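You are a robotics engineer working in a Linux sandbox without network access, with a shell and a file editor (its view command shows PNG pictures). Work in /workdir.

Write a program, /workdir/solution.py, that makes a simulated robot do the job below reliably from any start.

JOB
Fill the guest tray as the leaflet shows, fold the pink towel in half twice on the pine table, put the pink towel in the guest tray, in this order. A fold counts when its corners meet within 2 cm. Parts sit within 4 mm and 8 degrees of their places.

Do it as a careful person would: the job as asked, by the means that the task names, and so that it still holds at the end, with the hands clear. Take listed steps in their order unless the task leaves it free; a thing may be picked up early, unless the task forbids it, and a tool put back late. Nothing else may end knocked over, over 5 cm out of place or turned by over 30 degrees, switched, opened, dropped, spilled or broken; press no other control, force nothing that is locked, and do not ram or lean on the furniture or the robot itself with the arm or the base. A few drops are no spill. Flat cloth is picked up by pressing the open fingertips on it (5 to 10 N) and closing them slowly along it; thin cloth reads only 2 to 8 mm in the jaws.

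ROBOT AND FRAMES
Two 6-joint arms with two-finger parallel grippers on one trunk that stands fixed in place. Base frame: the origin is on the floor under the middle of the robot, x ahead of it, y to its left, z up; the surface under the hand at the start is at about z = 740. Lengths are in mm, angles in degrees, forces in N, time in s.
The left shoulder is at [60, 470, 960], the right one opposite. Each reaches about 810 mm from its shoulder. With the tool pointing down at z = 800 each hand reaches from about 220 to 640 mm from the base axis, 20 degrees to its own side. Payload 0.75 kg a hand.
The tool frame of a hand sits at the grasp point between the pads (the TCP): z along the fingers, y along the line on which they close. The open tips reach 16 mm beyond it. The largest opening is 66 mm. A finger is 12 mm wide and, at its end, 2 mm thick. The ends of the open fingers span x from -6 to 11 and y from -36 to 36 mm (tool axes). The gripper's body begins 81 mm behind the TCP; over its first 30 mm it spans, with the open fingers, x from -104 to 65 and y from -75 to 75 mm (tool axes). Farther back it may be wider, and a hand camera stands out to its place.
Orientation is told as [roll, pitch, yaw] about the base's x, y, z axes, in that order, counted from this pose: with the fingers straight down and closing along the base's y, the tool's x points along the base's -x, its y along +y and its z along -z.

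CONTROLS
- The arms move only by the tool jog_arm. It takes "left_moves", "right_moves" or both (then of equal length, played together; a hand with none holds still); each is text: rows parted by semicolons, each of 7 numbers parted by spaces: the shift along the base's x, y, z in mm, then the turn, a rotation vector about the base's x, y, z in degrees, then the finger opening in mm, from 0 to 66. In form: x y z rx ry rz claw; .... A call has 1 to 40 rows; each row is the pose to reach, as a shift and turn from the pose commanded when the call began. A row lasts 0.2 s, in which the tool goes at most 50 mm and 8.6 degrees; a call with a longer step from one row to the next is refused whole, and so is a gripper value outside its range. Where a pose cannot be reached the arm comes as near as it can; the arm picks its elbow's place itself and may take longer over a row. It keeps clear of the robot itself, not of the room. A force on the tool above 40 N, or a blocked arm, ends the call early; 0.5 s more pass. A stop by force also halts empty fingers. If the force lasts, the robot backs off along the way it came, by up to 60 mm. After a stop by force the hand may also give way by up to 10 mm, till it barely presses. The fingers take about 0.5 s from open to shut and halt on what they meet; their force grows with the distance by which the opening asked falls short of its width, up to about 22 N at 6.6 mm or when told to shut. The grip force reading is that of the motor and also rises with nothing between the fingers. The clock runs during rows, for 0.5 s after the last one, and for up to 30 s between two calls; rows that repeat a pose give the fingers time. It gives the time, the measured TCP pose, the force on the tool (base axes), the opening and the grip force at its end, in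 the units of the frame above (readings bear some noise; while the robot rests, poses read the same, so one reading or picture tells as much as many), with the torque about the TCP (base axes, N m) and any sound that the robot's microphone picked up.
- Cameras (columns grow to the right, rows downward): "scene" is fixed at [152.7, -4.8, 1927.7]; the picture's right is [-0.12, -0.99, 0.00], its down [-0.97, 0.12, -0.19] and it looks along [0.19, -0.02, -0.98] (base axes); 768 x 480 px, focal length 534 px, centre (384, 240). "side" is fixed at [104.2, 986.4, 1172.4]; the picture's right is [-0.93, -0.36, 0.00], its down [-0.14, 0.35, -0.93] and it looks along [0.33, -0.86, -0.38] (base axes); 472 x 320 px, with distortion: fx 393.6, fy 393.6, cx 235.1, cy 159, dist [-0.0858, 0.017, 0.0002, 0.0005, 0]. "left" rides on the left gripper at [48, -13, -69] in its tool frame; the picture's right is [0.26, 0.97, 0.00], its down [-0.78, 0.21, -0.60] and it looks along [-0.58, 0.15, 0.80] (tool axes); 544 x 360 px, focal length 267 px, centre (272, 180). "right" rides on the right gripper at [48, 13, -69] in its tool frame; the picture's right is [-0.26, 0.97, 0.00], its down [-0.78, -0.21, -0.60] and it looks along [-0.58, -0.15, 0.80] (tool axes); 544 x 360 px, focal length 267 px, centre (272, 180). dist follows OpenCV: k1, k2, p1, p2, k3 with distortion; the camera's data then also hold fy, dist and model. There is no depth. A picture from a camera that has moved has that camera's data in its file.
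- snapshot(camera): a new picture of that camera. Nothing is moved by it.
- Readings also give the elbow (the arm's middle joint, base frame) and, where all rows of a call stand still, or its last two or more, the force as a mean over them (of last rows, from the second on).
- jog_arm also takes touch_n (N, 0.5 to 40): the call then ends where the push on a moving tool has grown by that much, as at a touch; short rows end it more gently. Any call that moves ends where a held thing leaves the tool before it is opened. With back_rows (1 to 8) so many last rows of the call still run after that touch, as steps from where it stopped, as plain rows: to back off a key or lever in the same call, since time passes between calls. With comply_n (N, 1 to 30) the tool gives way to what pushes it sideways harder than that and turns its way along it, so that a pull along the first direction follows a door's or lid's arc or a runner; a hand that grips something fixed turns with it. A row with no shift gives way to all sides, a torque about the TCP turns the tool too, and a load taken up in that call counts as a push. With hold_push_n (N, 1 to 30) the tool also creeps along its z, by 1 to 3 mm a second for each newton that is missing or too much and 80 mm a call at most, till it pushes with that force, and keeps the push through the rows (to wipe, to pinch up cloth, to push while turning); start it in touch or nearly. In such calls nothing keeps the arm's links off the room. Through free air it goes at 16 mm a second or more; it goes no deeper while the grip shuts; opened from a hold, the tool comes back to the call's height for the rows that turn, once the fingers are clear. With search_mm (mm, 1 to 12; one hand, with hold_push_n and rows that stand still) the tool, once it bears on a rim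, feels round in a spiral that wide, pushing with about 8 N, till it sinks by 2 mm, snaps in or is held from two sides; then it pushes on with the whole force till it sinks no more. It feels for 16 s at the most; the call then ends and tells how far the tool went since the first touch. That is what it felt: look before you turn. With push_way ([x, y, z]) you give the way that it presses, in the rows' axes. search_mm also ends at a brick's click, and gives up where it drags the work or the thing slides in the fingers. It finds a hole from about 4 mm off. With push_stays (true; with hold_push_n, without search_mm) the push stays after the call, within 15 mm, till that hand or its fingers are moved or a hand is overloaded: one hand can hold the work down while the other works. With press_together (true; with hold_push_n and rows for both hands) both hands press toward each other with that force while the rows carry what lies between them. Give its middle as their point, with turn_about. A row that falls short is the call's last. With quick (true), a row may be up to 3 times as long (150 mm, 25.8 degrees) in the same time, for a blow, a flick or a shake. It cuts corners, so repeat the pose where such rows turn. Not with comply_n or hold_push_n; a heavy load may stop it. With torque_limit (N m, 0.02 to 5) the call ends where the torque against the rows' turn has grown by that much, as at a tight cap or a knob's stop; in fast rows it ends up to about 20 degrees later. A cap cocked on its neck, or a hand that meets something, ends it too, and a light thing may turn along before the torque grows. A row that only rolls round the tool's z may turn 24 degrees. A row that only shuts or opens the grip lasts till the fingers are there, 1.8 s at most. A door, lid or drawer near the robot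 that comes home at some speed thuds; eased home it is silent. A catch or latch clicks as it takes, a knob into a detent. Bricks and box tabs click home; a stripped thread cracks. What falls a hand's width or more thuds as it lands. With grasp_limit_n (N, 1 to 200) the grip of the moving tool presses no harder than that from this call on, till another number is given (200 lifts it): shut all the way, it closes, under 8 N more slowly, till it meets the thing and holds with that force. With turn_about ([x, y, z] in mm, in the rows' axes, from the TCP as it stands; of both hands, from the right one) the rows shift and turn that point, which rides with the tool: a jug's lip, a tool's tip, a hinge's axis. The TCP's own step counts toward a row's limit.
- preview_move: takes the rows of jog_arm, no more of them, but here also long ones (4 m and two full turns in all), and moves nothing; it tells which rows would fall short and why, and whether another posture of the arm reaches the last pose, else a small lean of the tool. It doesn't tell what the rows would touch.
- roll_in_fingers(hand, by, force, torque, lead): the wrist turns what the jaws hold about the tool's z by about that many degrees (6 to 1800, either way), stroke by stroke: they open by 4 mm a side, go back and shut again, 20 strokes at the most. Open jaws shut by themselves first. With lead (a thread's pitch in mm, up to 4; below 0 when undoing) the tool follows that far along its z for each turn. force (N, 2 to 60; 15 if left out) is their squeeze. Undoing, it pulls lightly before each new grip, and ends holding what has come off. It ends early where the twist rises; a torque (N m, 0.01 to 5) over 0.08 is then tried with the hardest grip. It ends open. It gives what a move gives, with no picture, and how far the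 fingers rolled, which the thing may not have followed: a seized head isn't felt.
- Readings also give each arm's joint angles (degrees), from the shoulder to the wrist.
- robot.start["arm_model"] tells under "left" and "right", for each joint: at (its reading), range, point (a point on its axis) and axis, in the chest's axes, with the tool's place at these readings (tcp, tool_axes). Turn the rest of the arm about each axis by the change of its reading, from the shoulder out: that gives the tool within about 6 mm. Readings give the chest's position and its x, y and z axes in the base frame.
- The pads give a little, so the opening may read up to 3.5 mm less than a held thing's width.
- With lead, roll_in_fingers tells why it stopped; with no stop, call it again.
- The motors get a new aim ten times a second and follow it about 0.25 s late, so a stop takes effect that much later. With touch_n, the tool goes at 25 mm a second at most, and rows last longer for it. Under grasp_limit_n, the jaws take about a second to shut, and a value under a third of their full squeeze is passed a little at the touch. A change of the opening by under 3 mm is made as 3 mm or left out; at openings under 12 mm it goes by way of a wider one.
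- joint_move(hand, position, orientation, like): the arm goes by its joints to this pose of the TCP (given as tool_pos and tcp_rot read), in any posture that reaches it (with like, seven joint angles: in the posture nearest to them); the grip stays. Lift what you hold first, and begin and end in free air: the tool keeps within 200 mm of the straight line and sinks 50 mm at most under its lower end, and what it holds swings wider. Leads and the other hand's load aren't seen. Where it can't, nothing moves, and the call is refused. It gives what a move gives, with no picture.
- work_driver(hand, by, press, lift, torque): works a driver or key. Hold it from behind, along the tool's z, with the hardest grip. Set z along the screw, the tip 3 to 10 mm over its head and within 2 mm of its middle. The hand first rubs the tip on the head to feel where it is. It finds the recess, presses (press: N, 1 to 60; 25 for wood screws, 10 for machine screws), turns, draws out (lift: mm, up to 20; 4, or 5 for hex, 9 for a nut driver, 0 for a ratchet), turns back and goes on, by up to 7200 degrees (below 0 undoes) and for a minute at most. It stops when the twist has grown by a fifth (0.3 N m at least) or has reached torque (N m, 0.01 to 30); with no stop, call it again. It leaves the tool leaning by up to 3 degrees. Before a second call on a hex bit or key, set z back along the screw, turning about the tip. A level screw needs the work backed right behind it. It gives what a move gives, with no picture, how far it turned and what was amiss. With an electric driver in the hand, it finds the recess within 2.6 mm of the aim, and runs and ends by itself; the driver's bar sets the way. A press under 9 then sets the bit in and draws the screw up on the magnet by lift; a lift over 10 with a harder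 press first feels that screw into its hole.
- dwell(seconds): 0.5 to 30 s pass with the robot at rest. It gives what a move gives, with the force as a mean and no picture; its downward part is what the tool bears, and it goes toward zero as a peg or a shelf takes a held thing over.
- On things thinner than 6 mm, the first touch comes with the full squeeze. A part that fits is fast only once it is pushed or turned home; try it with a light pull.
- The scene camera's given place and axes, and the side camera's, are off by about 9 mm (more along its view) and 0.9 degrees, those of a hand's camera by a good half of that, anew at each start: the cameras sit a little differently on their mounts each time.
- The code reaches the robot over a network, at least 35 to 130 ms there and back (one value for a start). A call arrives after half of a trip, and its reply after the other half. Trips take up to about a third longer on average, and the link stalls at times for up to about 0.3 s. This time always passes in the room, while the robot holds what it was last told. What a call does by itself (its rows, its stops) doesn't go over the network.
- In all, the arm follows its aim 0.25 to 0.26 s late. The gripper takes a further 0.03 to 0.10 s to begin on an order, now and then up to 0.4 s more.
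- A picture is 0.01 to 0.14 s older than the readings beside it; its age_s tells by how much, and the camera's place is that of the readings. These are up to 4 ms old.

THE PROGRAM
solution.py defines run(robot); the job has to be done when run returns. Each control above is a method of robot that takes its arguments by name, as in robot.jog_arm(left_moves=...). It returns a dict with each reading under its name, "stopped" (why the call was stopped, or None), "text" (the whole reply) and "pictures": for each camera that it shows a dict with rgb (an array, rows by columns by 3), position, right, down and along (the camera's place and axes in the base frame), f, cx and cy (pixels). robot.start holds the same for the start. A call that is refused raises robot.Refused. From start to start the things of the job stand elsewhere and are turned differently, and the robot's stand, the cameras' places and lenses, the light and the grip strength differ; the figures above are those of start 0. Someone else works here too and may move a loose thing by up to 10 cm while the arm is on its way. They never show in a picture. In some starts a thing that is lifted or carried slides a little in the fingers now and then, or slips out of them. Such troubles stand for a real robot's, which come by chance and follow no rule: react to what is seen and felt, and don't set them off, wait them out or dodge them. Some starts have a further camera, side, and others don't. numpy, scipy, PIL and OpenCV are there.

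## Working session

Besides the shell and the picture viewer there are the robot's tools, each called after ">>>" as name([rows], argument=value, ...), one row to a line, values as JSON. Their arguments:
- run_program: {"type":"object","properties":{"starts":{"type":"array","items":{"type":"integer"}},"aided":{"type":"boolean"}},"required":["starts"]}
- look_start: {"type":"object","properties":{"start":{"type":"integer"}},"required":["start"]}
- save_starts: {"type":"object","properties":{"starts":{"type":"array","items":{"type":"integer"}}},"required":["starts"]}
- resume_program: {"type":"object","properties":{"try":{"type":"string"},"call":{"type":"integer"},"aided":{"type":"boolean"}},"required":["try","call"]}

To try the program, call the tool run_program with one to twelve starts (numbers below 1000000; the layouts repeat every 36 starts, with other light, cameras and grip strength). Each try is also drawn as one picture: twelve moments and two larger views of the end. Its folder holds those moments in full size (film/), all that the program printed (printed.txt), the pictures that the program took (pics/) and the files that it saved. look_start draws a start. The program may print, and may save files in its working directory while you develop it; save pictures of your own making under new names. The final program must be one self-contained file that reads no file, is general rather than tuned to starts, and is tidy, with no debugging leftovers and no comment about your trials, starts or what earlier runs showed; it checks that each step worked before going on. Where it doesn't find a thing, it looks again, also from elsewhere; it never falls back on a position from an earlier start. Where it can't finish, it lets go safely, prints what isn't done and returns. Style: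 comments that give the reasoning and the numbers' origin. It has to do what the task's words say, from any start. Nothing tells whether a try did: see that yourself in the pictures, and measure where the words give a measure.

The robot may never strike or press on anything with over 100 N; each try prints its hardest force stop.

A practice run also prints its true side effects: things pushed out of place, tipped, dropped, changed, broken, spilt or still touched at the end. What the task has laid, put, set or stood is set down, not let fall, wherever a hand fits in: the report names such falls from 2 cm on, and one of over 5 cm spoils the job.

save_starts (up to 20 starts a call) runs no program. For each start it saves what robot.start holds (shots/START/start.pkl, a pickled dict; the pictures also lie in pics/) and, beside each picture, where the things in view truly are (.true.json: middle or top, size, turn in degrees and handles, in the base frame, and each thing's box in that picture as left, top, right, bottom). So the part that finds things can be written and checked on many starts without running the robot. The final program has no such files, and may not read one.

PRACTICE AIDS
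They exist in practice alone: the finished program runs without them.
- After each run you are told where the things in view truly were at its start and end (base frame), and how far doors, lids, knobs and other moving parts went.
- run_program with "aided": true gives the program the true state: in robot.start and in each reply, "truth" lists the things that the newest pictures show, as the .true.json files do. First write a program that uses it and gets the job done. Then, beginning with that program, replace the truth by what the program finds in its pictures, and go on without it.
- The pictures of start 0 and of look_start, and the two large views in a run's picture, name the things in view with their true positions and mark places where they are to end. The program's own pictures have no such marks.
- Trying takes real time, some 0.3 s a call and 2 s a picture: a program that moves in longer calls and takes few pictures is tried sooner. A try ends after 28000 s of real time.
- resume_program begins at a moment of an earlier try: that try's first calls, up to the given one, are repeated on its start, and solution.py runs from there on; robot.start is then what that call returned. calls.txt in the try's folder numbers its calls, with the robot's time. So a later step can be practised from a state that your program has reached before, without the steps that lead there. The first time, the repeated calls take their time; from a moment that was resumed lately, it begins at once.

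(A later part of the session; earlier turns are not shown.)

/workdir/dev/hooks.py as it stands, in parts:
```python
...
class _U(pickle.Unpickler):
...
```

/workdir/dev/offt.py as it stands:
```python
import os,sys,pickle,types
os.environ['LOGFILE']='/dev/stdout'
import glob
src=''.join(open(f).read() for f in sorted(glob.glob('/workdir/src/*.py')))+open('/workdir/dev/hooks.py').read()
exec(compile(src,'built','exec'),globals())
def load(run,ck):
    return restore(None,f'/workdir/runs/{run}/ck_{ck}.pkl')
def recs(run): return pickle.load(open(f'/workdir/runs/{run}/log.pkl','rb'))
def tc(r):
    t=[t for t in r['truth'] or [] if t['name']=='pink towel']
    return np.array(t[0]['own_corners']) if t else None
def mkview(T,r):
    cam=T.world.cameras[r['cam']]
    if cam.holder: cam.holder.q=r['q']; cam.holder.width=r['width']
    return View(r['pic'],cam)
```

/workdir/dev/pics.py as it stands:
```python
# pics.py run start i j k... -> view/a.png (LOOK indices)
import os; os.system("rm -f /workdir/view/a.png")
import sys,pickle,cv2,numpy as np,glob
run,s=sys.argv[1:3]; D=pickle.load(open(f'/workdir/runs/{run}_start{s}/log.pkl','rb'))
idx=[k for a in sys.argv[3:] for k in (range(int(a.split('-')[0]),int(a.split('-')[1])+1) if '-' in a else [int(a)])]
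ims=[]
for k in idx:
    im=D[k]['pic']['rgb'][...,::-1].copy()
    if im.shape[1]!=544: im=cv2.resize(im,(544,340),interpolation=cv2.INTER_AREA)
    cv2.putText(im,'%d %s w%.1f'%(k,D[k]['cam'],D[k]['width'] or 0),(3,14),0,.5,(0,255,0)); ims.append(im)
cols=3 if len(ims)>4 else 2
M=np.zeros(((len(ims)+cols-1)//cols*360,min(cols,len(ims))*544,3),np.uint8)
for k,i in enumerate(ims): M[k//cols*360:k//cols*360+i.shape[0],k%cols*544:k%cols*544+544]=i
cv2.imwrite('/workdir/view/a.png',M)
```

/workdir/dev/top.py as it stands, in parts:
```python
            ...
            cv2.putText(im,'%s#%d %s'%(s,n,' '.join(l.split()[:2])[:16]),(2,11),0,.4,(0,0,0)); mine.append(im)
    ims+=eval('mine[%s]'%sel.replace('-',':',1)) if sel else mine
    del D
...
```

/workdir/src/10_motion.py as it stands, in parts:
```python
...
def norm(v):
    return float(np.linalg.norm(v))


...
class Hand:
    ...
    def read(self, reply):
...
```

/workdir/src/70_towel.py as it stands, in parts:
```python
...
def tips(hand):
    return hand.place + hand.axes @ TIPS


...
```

View /workdir/view/a.png

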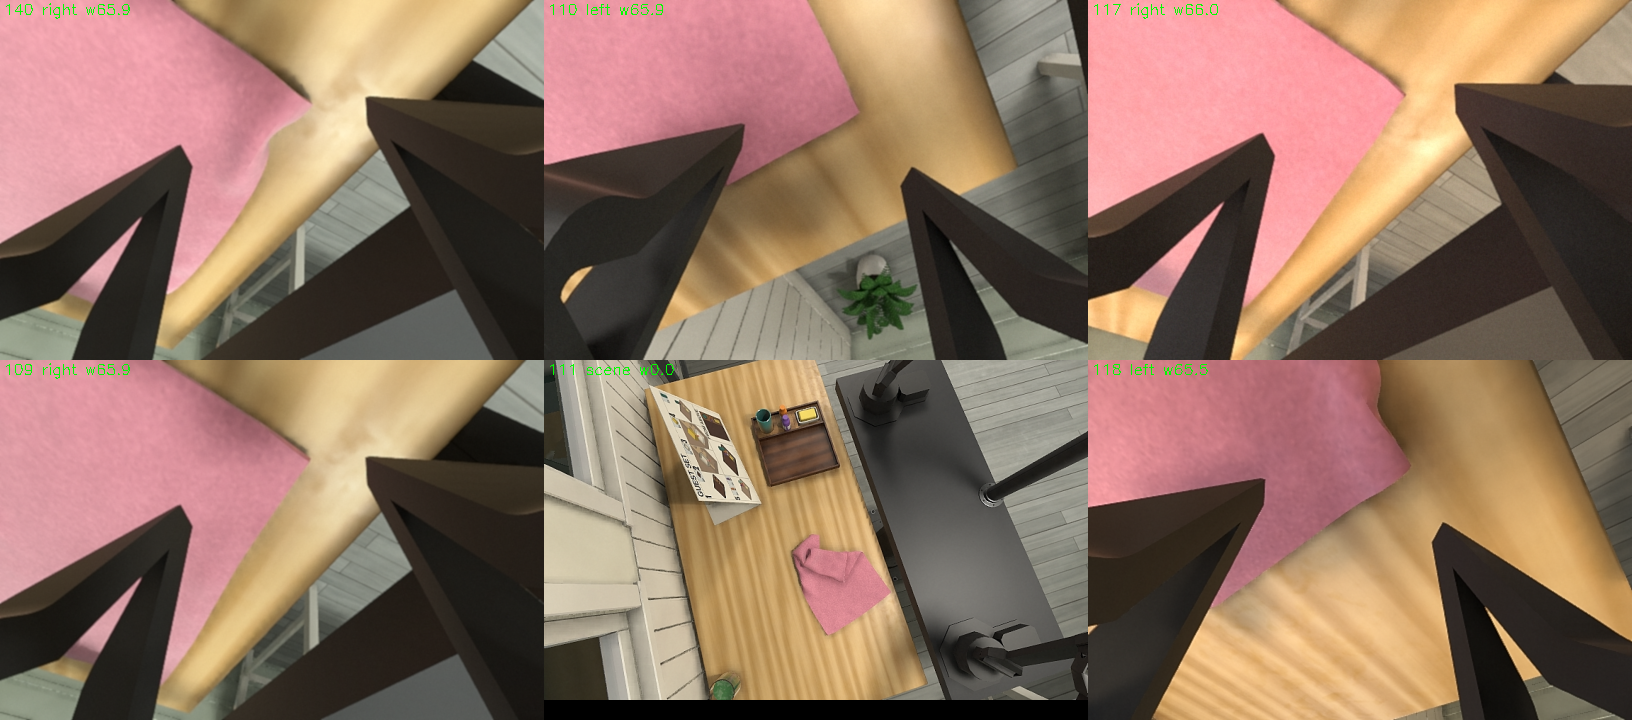

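```bash
cd /workdir; cat > dev/stops.py <<'EOF'
import sys,pickle,numpy as np
C=pickle.load(open('/workdir/runs/%s_start%s/calls.pkl'%tuple(sys.argv[1:3]),'rb'))
for i,(n,k,r) in enumerate(C):
    if r.get('stopped'):
        for j in range(i-2,i+2):
            n,k,r=C[j]; print(j,n,{a:(b if not a.endswith('moves') else '%d rows, last %s'%(b.count(';')+1,np.round(np.float32(b.split(';')[-1].split())).tolist())) for a,b in k.items() if a not in('position','orientation','like')},r.get('stopped'))
            if 'left_tool_pos' in r: print('     ',*[(r[h+'_tool_pos'],r[h+'_contact_force'],r[h+'_width']) for h in('left','right')])
        print()
EOF
python3 dev/stops.py 029 8; python3 dev/stops.py 029 12 | cut -c1-330; python3 - <<'EOF'
import pickle
C=pickle.load(open('/workdir/runs/029_start8/calls.pkl','rb'))
print([ (n,list(r.get('pictures',{}))) for n,k,r in C[490:510]])
EOF
```

```text
60 jog_arm {'right_moves': '3 rows, last [0.0, -3.0, 31.0, 0.0, -0.0, 0.0, 0.0]'} None
      ([230.3, 632.2, 1023.3], [-0.1, -1.9, -0.4], 65.9) ([286.4, 55.8, 844.5], [0.9, 2.5, -4.5], 55.4)
61 jog_arm {'right_moves': '4 rows, last [-3.0, -45.0, -11.0, -0.0, 2.0, -18.0, 0.0]'} None
      ([230.5, 632.4, 1023.4], [-0.5, -1.0, -0.1], 65.9) ([283.6, 14.4, 841.5], [4.3, 9.2, -2.8], 55.4)
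62 jog_arm {'right_moves': '4 rows, last [-3.0, -44.0, -3.0, 0.0, 1.0, -18.0, 0.0]'} stopped in row 4 (right hand): the held thing left the tool; the commanded pose is now the measured one
      ([230.6, 632.5, 1023.4], [-1.1, -1.9, -0.1], 65.9) ([281.0, -30.1, 842.6], [0.9, 2.4, 0.2], 0.0)
63 jog_arm {'right_moves': '1 rows, last [0.0, 0.0, 0.0, 0.0, 0.0, 0.0, 12.0]'} None
      ([230.6, 632.5, 1023.5], [-1.3, -1.2, 0.0], 65.9) ([281.6, -30.1, 842.5], [1.1, 2.4, 0.0], 12.1)

495 jog_arm {'right_moves': '5 rows, last [5.0, 5.0, -35.0, 1.0, -1.0, 0.0, 50.0]'} None
      ([294.1, 449.6, 806.5], [-0.2, -0.2, 3.7], 49.9) ([275.0, 29.9, 763.6], [-3.8, -7.5, 2.5], 49.9)
496 jog_arm {'left_moves': '5 rows, last [-1.0, -1.0, -43.0, 0.0, 0.0, -0.0, 50.0]'} None
      ([292.9, 450.5, 763.6], [1.4, 1.3, 3.7], 49.9) ([275.3, 30.2, 763.6], [-3.4, -6.8, 2.2], 49.9)
497 jog_arm {'right_moves': '12 rows, last [16.0, 14.0, -7.0, -0.0, 0.0, 0.0, 0.0]', 'left_moves': '12 rows, last [20.0, -20.0, -5.0, -0.0, -0.0, -0.0, 0.0]', 'hold_push_n': 6.0, 'push_way': [0, 0, -1]} stopped in row 7 (left hand): the force on the tool passed its limit at 46 N (the readings are from after the stop); the commanded pose is now the measured one
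      ([289.7, 453.6, 757.5], [1.4, -0.4, 9.1], 41.0) ([275.0, 29.2, 759.0], [5.5, 8.9, 3.9], 33.1)
498 joint_move {'hand': 'right'} None
      ([289.8, 453.4, 757.5], [-1.5, -1.5, 6.9], 41.3) ([271.6, 20.2, 761.5], [3.7, 7.1, -3.4], 33.1)

721 jog_arm {'right_moves': '23 rows, last [248.0, 667.0, -207.0, 12.0, -17.0, 28.0, 56.0]'} None
      ([383.8, 473.5, 764.3], [0.1, -1.0, 4.1], 4.0) ([488.2, 37.8, 808.1], [1.0, 0.4, 2.4], 56.0)
722 jog_arm {'right_moves': '5 rows, last [6.0, -0.0, -36.0, 1.0, -1.0, -1.0, 56.0]'} None
      ([383.6, 473.6, 764.2], [0.1, -1.2, 4.3], 4.0) ([491.3, 36.1, 770.3], [-1.2, -1.7, 2.6], 56.0)
723 jog_arm {'right_moves': '12 rows, last [-11.0, 25.0, -18.0, 3.0, -2.0, -0.0, 0.0]', 'hold_push_n': 6.0, 'push_way': [0, 0, -1]} stopped in row 7 (right hand): the force on the tool passed its limit at 40 N (the readings are from after the stop); the commanded pose is now the measured one
      ([383.5, 473.4, 764.0], [0.5, -1.1, 1.8], 4.0) ([491.7, 36.1, 764.4], [-3.1, -5.7, 2.1], 46.5)
724 joint_move {'hand': 'right'} None
      ([383.6, 473.3, 764.1], [1.3, 0.2, 1.3], 4.0) ([486.5, 30.3, 764.1], [6.9, 7.1, -2.8], 49.0)

747 jog_arm {'left_moves': '21 rows, last [-20.0, -101.0, 517.0, -37.0, -50.0, -49.0, 0.0]'} None
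      ([388.8, -17.5, 1281.9], [7.1, -9.9, 8.9], 3.0) ([239.2, -628.0, 1018.8], [-0.5, -0.3, 0.3], 40.0)
748 dwell {'seconds': 1} None
      ([388.1, -17.7, 1282.5], [5.3, -8.1, 5.9], 3.0) ([239.2, -628.0, 1018.8], [-0.5, 0.5, 0.6], 40.0)
749 jog_arm {'left_moves': '34 rows, last [3.0, 482.0, -544.0, 32.0, 59.0, 49.0, 0.0]'} stopped in row 34 (left hand): the held thing left the tool; the commanded pose is now the measured one
      ([384.7, 474.1, 763.6], [0.6, 0.2, 0.0], 0.5) ([239.2, -628.1, 1018.7], [-1.2, 1.4, -2.2], 40.0)
750 jog_arm {'left_moves': '1 rows, last [0.0, 0.0, 0.0, 0.0, 0.0, 0.0, 40.0]'} None
      ([384.7, 474.0, 763.6], [1.1, -1.1, 0.3], 40.5) ([239.2, -628.1, 1018.7], [-1.3, 0.3, 0.1], 40.0)

1109 jog_arm {'left_moves': '12 rows, last [24.0, -20.0, -5.0, -0.0, -0.0, -0.0, 0.0]', 'hold_push_n': 6.0, 'push_way': [0, 0, -1]} None
      ([331.5, 391.9, 757.9], [-7.7, 4.2, 17.7], 3.0) ([240.1, -627.2, 1019.8], [-1.3, 1.3, -1.3], 39.5)
1110 joint_move {'hand': 'left'} None
      ([327.3, 394.5, 778.7], [2.5, 0.1, -5.5], 2.8) ([240.1, -627.3, 1019.9], [-1.3, 1.3, -0.8], 39.5)
1111 jog_arm {'left_moves': '27 rows, last [55.0, -410.0, 505.0, 2.0, -69.0, -84.0, 0.0]'} stopped in row 14 (left hand): the held thing left the tool; the commanded pose is now the measured one
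      ([364.5, 193.7, 1103.0], [2.1, -1.8, 3.6], 0.0) ([240.1, -627.5, 1019.8], [0.4, -0.3, 0.5], 39.5)
1112 jog_arm {'left_moves': '1 rows, last [0.0, 0.0, 0.0, 0.0, 0.0, 0.0, 40.0]'} None
      ([364.7, 193.2, 1102.8], [3.1, -3.0, 3.1], 40.0) ([240.1, -627.5, 1019.8], [0.5, 0.7, -0.3], 39.5)

[('snapshot', ['scene']), ('jog_arm', []), ('snapshot', ['right']), ('snapshot', ['left']), ('jog_arm', []), ('jog_arm', []), ('jog_arm', []), ('jog_arm', []), ('joint_move', []), ('joint_move', []), ('jog_arm', []), ('jog_arm', []), ('jog_arm', []), ('jog_arm', []), ('jog_arm', []), ('jog_arm', []), ('jog_arm', []), ('snapshot', ['scene']), ('jog_arm', []), ('jog_arm', [])]
```

```bash
cd /workdir; S=.6 python3 dev/top.py 029 "half,STEP folds 1,STEP folds 2" 8:0-1 9 11 12:0,-1,3 13 2>&1 | tail -1; sed -i "s/eval('mine\[%s\]'%sel.replace('-',':',1))/eval('mine[%s]'%sel.replace('-',':'))/" dev/top.py; S=.6 python3 dev/top.py 029 "half,STEP folds 1,STEP folds 2" 8:0-1 9 11 12:0--3 13:2- 2>&1 | tail -1
```

```text
TypeError: list indices must be integers or slices, not tuple
16
```

View /workdir/view/a.png

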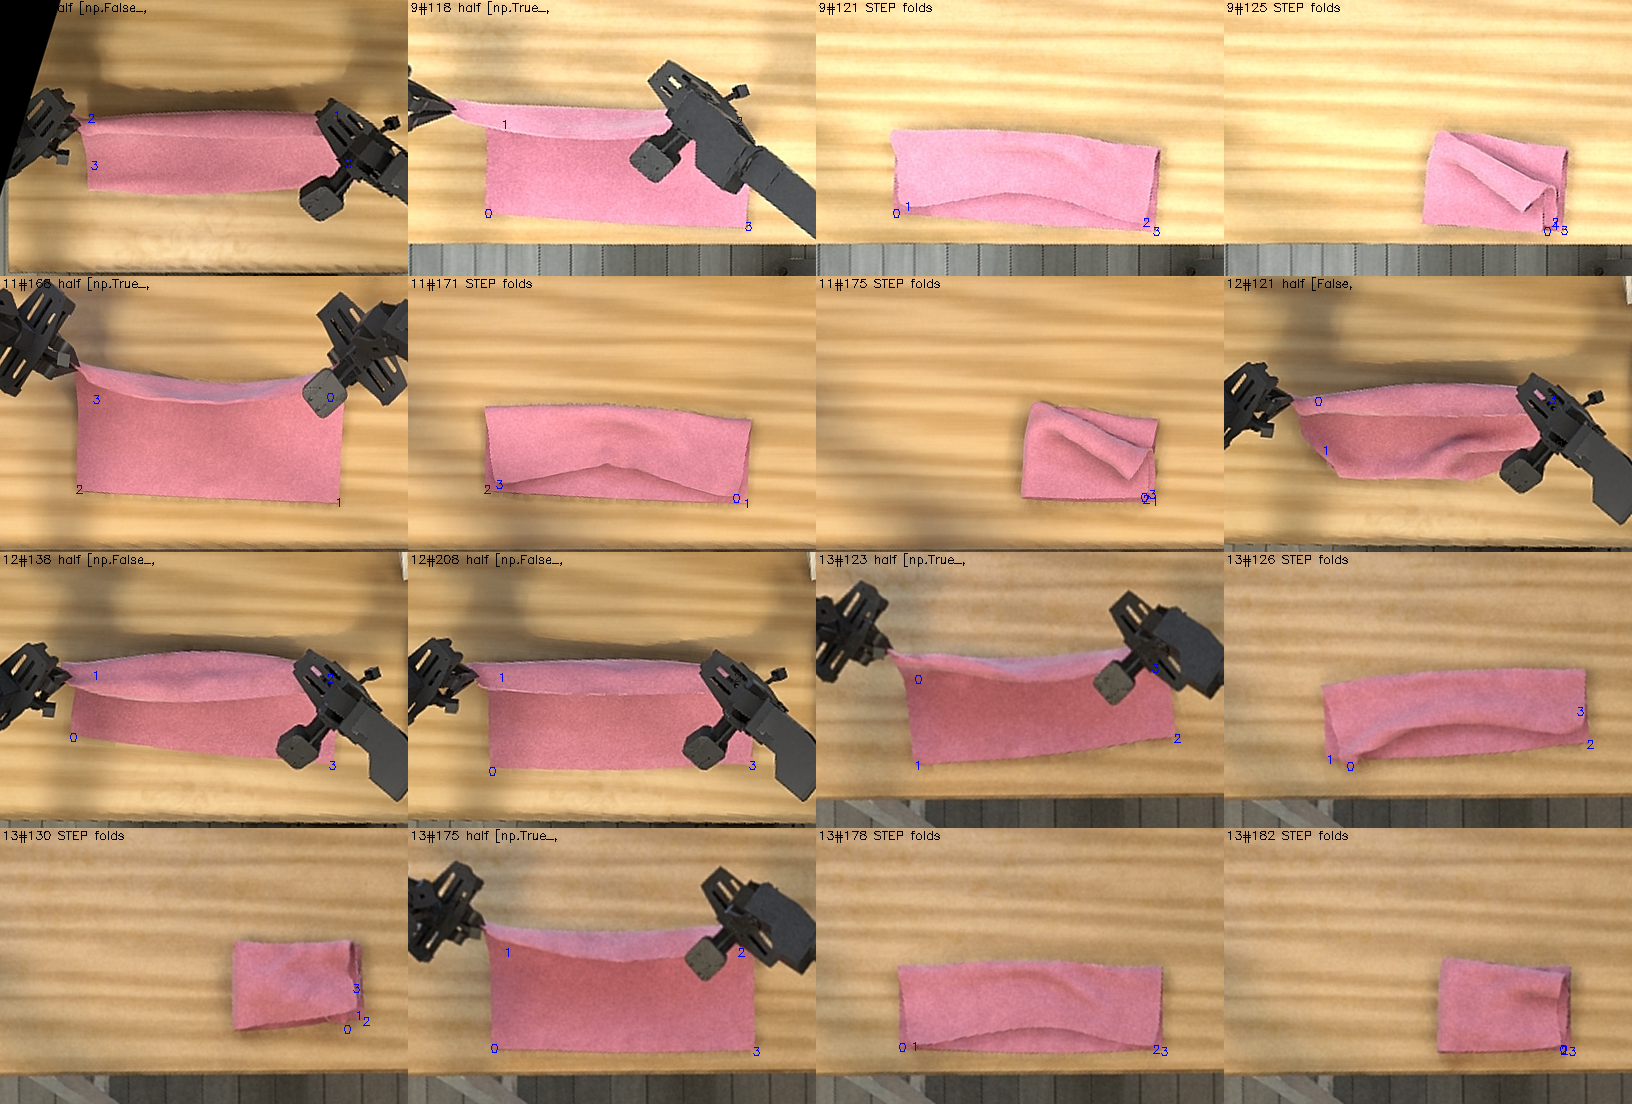

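```bash
cd /workdir; cat > dev/t26.py <<'EOF'
exec(open('/workdir/dev/offt.py').read())
run=sys.argv[1]
for s in sys.argv[2:]:
    C=pickle.load(open(f'/workdir/runs/{run}_start{s}/calls.pkl','rb'))
    for f in sorted(glob.glob(f'/workdir/runs/{run}_start{s}/ck_flat_*.pkl')):
        n,F=_U.__base__.load(type('U',(_U,),{'robot':None})(open(f,'rb'))); T=F.table; print(f[-28:],n)
        for i in range(n,min(n+34,len(C))):
            name,k,r=C[i]
            if 'left_tool_pos' in r:
                for h in T.rig.hands: h.read(r)
            c=tc(r) if r.get('truth') else None
            if name=='snapshot' and c is not None and min(h.width for h in T.rig.hands)<12 and max(h.width for h in T.rig.hands)<12:
                o=''
                for h in T.rig.hands:
                    d=(c-tips(h))@h.axes; j=np.linalg.norm(d,axis=1).argmin(); o+=' %s w%.1f %s z%.0f'%(h.name[0],h.width,np.int32(d[j]),tips(h)[2]-740)
                print('   ',i,k['camera'],o,'span %.0f'%norm(tips(T.rig.left)-tips(T.rig.right)))
    del C
EOF
python3 dev/t26.py 029 9 11 13; grep -h "landed\|hover\|half" runs/029_start{9,11,13}/log.txt | cut -c1-200
```

```text
uns/029_start9/ck_flat_6.pkl 512
    523 side  l w3.0 [ 7 -1  3] z318 r w3.7 [  3   3 -10] z316 span 369
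    525 scene  l w3.0 [ 7 -1  2] z111 r w3.7 [  3   2 -10] z111 span 391
    526 scene  l w3.0 [ 7 -1  2] z111 r w3.7 [  3   2 -10] z111 span 391
    528 right  l w3.0 [ 8 -2  2] z37 r w3.7 [  4   1 -10] z37 span 387
    529 left  l w3.0 [ 8 -2  2] z37 r w3.7 [  4   1 -10] z37 span 387
s/029_start11/ck_flat_13.pkl 855
    866 side  l w2.9 [ 5 -3 -7] z319 r w2.9 [ 1  1 -8] z319 span 370
    868 scene  l w2.9 [ 4 -3 -7] z111 r w2.9 [ 2  2 -8] z111 span 389
    869 scene  l w2.9 [ 4 -3 -7] z111 r w2.9 [ 2  1 -8] z111 span 389
    871 right  l w2.9 [ 5 -3 -7] z37 r w3.1 [ 3  3 -8] z38 span 385
    872 left  l w2.9 [ 5 -3 -7] z37 r w3.1 [ 3  3 -8] z38 span 385
s/029_start13/ck_flat_16.pkl 795
    806 side  l w3.7 [10 -3  0] z319 r w2.6 [  2   3 -14] z305 span 370
    808 scene  l w3.7 [10 -3  0] z109 r w2.6 [  2   4 -13] z109 span 390
    809 scene  l w3.7 [10 -3  0] z109 r w2.6 [  2   4 -13] z109 span 390
    811 right  l w3.7 [10 -3  0] z36 r w2.6 [  0   4 -13] z39 span 387
    812 left  l w3.7 [10 -3  0] z36 r w2.6 [  0   4 -13] z39 span 387
ns/029_start13/ck_flat_6.pkl 496
    507 side  l w2.2 [16 -1  0] z319 r w7.5 [19 12 14] z308 span 368
    509 scene  l w2.2 [17 -1  1] z111 r w7.5 [19 12 14] z110 span 390
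    510 scene  l w2.2 [17 -1  1] z111 r w7.5 [19 11 14] z110 span 390
    512 side  l w2.2 [16 -1  0] z318 r w7.5 [19 12 14] z306 span 367
    514 scene  l w2.2 [17 -2  1] z111 r w7.5 [19 12 14] z110 span 389
    515 scene  l w2.2 [16 -1  1] z111 r w7.5 [19 12 14] z110 span 389
    517 side  l w2.2 [16 -1  0] z319 r w7.5 [19 13 14] z306 span 367
    519 scene  l w2.2 [16 -2  0] z110 r w7.3 [18 13 14] z109 span 390
    520 scene  l w2.2 [16 -2  0] z110 r w7.3 [18 13 14] z109 span 390
    522 right  l w2.2 [17 -1  1] z35 r w7.3 [18 10 15] z36 span 386
    523 left  l w2.2 [17 -1  1] z35 r w7.3 [18 11 16] z36 span 386
half [np.True_, np.True_] [(array([280. ,  -2.4, 740. ]), 2, 'err [[-2, 6, -5]]'), (array([304. , 431.7, 740. ]), 3, 'err [[0, 6, -3]]')] t902 open 0.68 [[282, -8, 745], [457, 7, 860], [304, 426, 743]
  hover right 1 [-0.  -1.2  0. ] err [[-4, 4, -5]]
  hover left 2 [-0.2 -1.1  0. ] err [[2, 7, -3]]
  landed [array([0.6, 1.9, 2.3]), array([ 3.3, -0.4,  0.7])]
  landed [-0.3 -0.5  1. ] 3.5
half [np.True_, np.True_] [(array([281.8,  -4.2, 740. ]), 2, 'err [[0, 2, -3]]'), (array([303. , 432.8, 740. ]), 2, 'err [[-1, 6, -3]]')] t1784 open 0.69 [[282, -6, 743], [458, 9, 858], [304, 427, 743
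  hover right 2 [0.4 1.5 0. ] err [[-2, 3, -3]]
  hover left 2 [ 0.6 -0.9  0. ] err [[-1, 5, -3]]
  landed [array([1.4, 2.2, 3.8]), array([ 1.9, -0.6,  1.6])]
  landed [-0.  -1.1  4.9] 4.3
half [np.True_, np.False_] [(array([360.7, -37.6, 740. ]), 3, 'err [[6, 2, -3]]'), (array([317.4, 400.1, 740. ]), 14, 'err [[-17, 20, -3]]')] t870 open 0.54 [[355, -40, 743], [468, -5, 832], [334, 380
half [np.True_, np.False_] [(array([354.4, -38.5, 740. ]), 3, 'err [[5, 3, -3]]'), (array([307.7, 397.9, 740. ]), 14, 'err [[-16, 15, -3]]')] t877 open 0.55 [[349, -41, 743], [467, -5, 832], [324, 383
half [np.True_, np.True_] [(array([354.4, -39.4, 740. ]), 3, 'err [[5, 3, -3]]'), (array([305.9, 397.5, 740. ]), 4, 'err [[1, 9, -3]]')] t883 open 0.55 [[349, -42, 743], [466, -6, 831], [305, 389, 743
  hover right 1 [ 1.4 -9.9  0. ] err [[17, 1, -3]]
  hover left 2 [ 6.9 -7.6  0. ] err [[1, 7, -3]]
  landed [array([1. , 1.5, 1.6]), array([ 1.4, -0.3,  0.2])]
  landed [ 1.1 -1.3  6.5] 4.4
half [np.True_, np.True_] [(array([291.1, -18.4, 740. ]), 4, 'err [[4, 2, -3]]'), (array([292.2, 421.3, 740. ]), 3, 'err [[-1, 5, -3]]')] t1587 open 0.67 [[287, -20, 743], [453, 4, 861], [293, 416, 74
  hover right 2 [0.4 1.1 0. ] err [[3, 1, -3]]
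  hover left 2 [-0.7  0.6  0. ] err [[0, 5, -3]]
  landed [array([1.3, 2. , 1.6]), array([ 1.4, -0.2,  0.7])]
  landed [ 0.7 -2.9  4.4] 4.4
```

```bash
cd /workdir; cat > dev/t27.py <<'EOF'
exec(open('/workdir/dev/offt.py').read())
T=load('020_start3','flat')
for run in sys.argv[1:]:
    C=pickle.load(open(f'/workdir/runs/{run}/calls.pkl','rb')); print(run)
    for i,(name,k,r) in enumerate(C):
        if 'left_tool_pos' in r:
            for h in T.rig.hands: h.read(r)
        c=tc(r) if r.get('truth') else None
        if c is not None and max(h.width for h in T.rig.hands)<12:
            o=''
            for h in T.rig.hands:
                d=(c-tips(h))@h.axes; j=np.linalg.norm(d,axis=1).argmin(); o+=' %s w%.1f %s z%.0f'%(h.name[0],h.width,np.int32(d[j]),tips(h)[2]-740)
            print('   ',i,name,k.get('camera'),o,'span %.0f'%norm(tips(T.rig.left)-tips(T.rig.right)))
EOF
python3 dev/t27.py 027_start3 026_start3; python3 dev/pics.py 029 11 164 165 169 170
```

```text
027_start3
    5 jog_arm None  l w4.8 [ -2  -5 -15] z1 r w2.8 [0 2 5] z8 span 402
    6 joint_move None  l w4.8 [ -3  -4 -15] z1 r w2.8 [0 1 5] z8 span 405
    7 joint_move None  l w2.8 [ -3  -5 -15] z9 r w2.8 [0 2 5] z9 span 408
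    8 jog_arm None  l w2.8 [ -4  -4 -15] z7 r w2.8 [0 1 5] z9 span 387
    16 jog_arm None  l w4.8 [ -3   4 -19] z1 r w3.2 [3 1 0] z8 span 380
    17 joint_move None  l w4.8 [ -4   4 -19] z1 r w3.2 [3 1 0] z9 span 384
    18 joint_move None  l w2.6 [ -4   4 -18] z9 r w3.1 [3 1 1] z9 span 385
    19 jog_arm None  l w2.5 [ -3  -1 -18] z14 r w3.0 [-4  5  1] z16 span 390
    20 snapshot left  l w2.5 [ -3  -1 -18] z14 r w3.0 [-4  5  1] z16 span 390
    21 snapshot right  l w2.5 [ -3   0 -17] z14 r w3.0 [-4  4  2] z16 span 390
026_start3
    5 jog_arm None  l w2.6 [  0  -5 -16] z1 r w2.8 [0 2 3] z7 span 402
    6 joint_move None  l w2.6 [  0  -5 -16] z1 r w2.8 [-1  2  3] z21 span 404
    7 joint_move None  l w2.6 [ -1  -5 -16] z11 r w2.8 [-1  2  3] z21 span 405
    8 jog_arm None  l w2.6 [ -1  -4 -17] z5 r w2.8 [0 1 3] z8 span 386
    9 snapshot side  l w2.6 [ -1  -4 -16] z5 r w2.8 [0 1 3] z8 span 386
    10 snapshot scene  l w2.6 [ -1  -4 -16] z5 r w2.8 [0 1 3] z8 span 386
    18 jog_arm None  l w2.6 [ -4  -4 -21] z1 r w4.1 [3 1 1] z8 span 388
    19 joint_move None  l w2.6 [ -3  -4 -22] z1 r w4.1 [3 1 1] z8 span 391
    20 joint_move None  l w2.6 [ -4  -4 -21] z12 r w4.1 [3 1 0] z11 span 391
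    21 jog_arm None  l w2.5 [ -7   0 -20] z42 r w3.8 [0 5 1] z34 span 389
```

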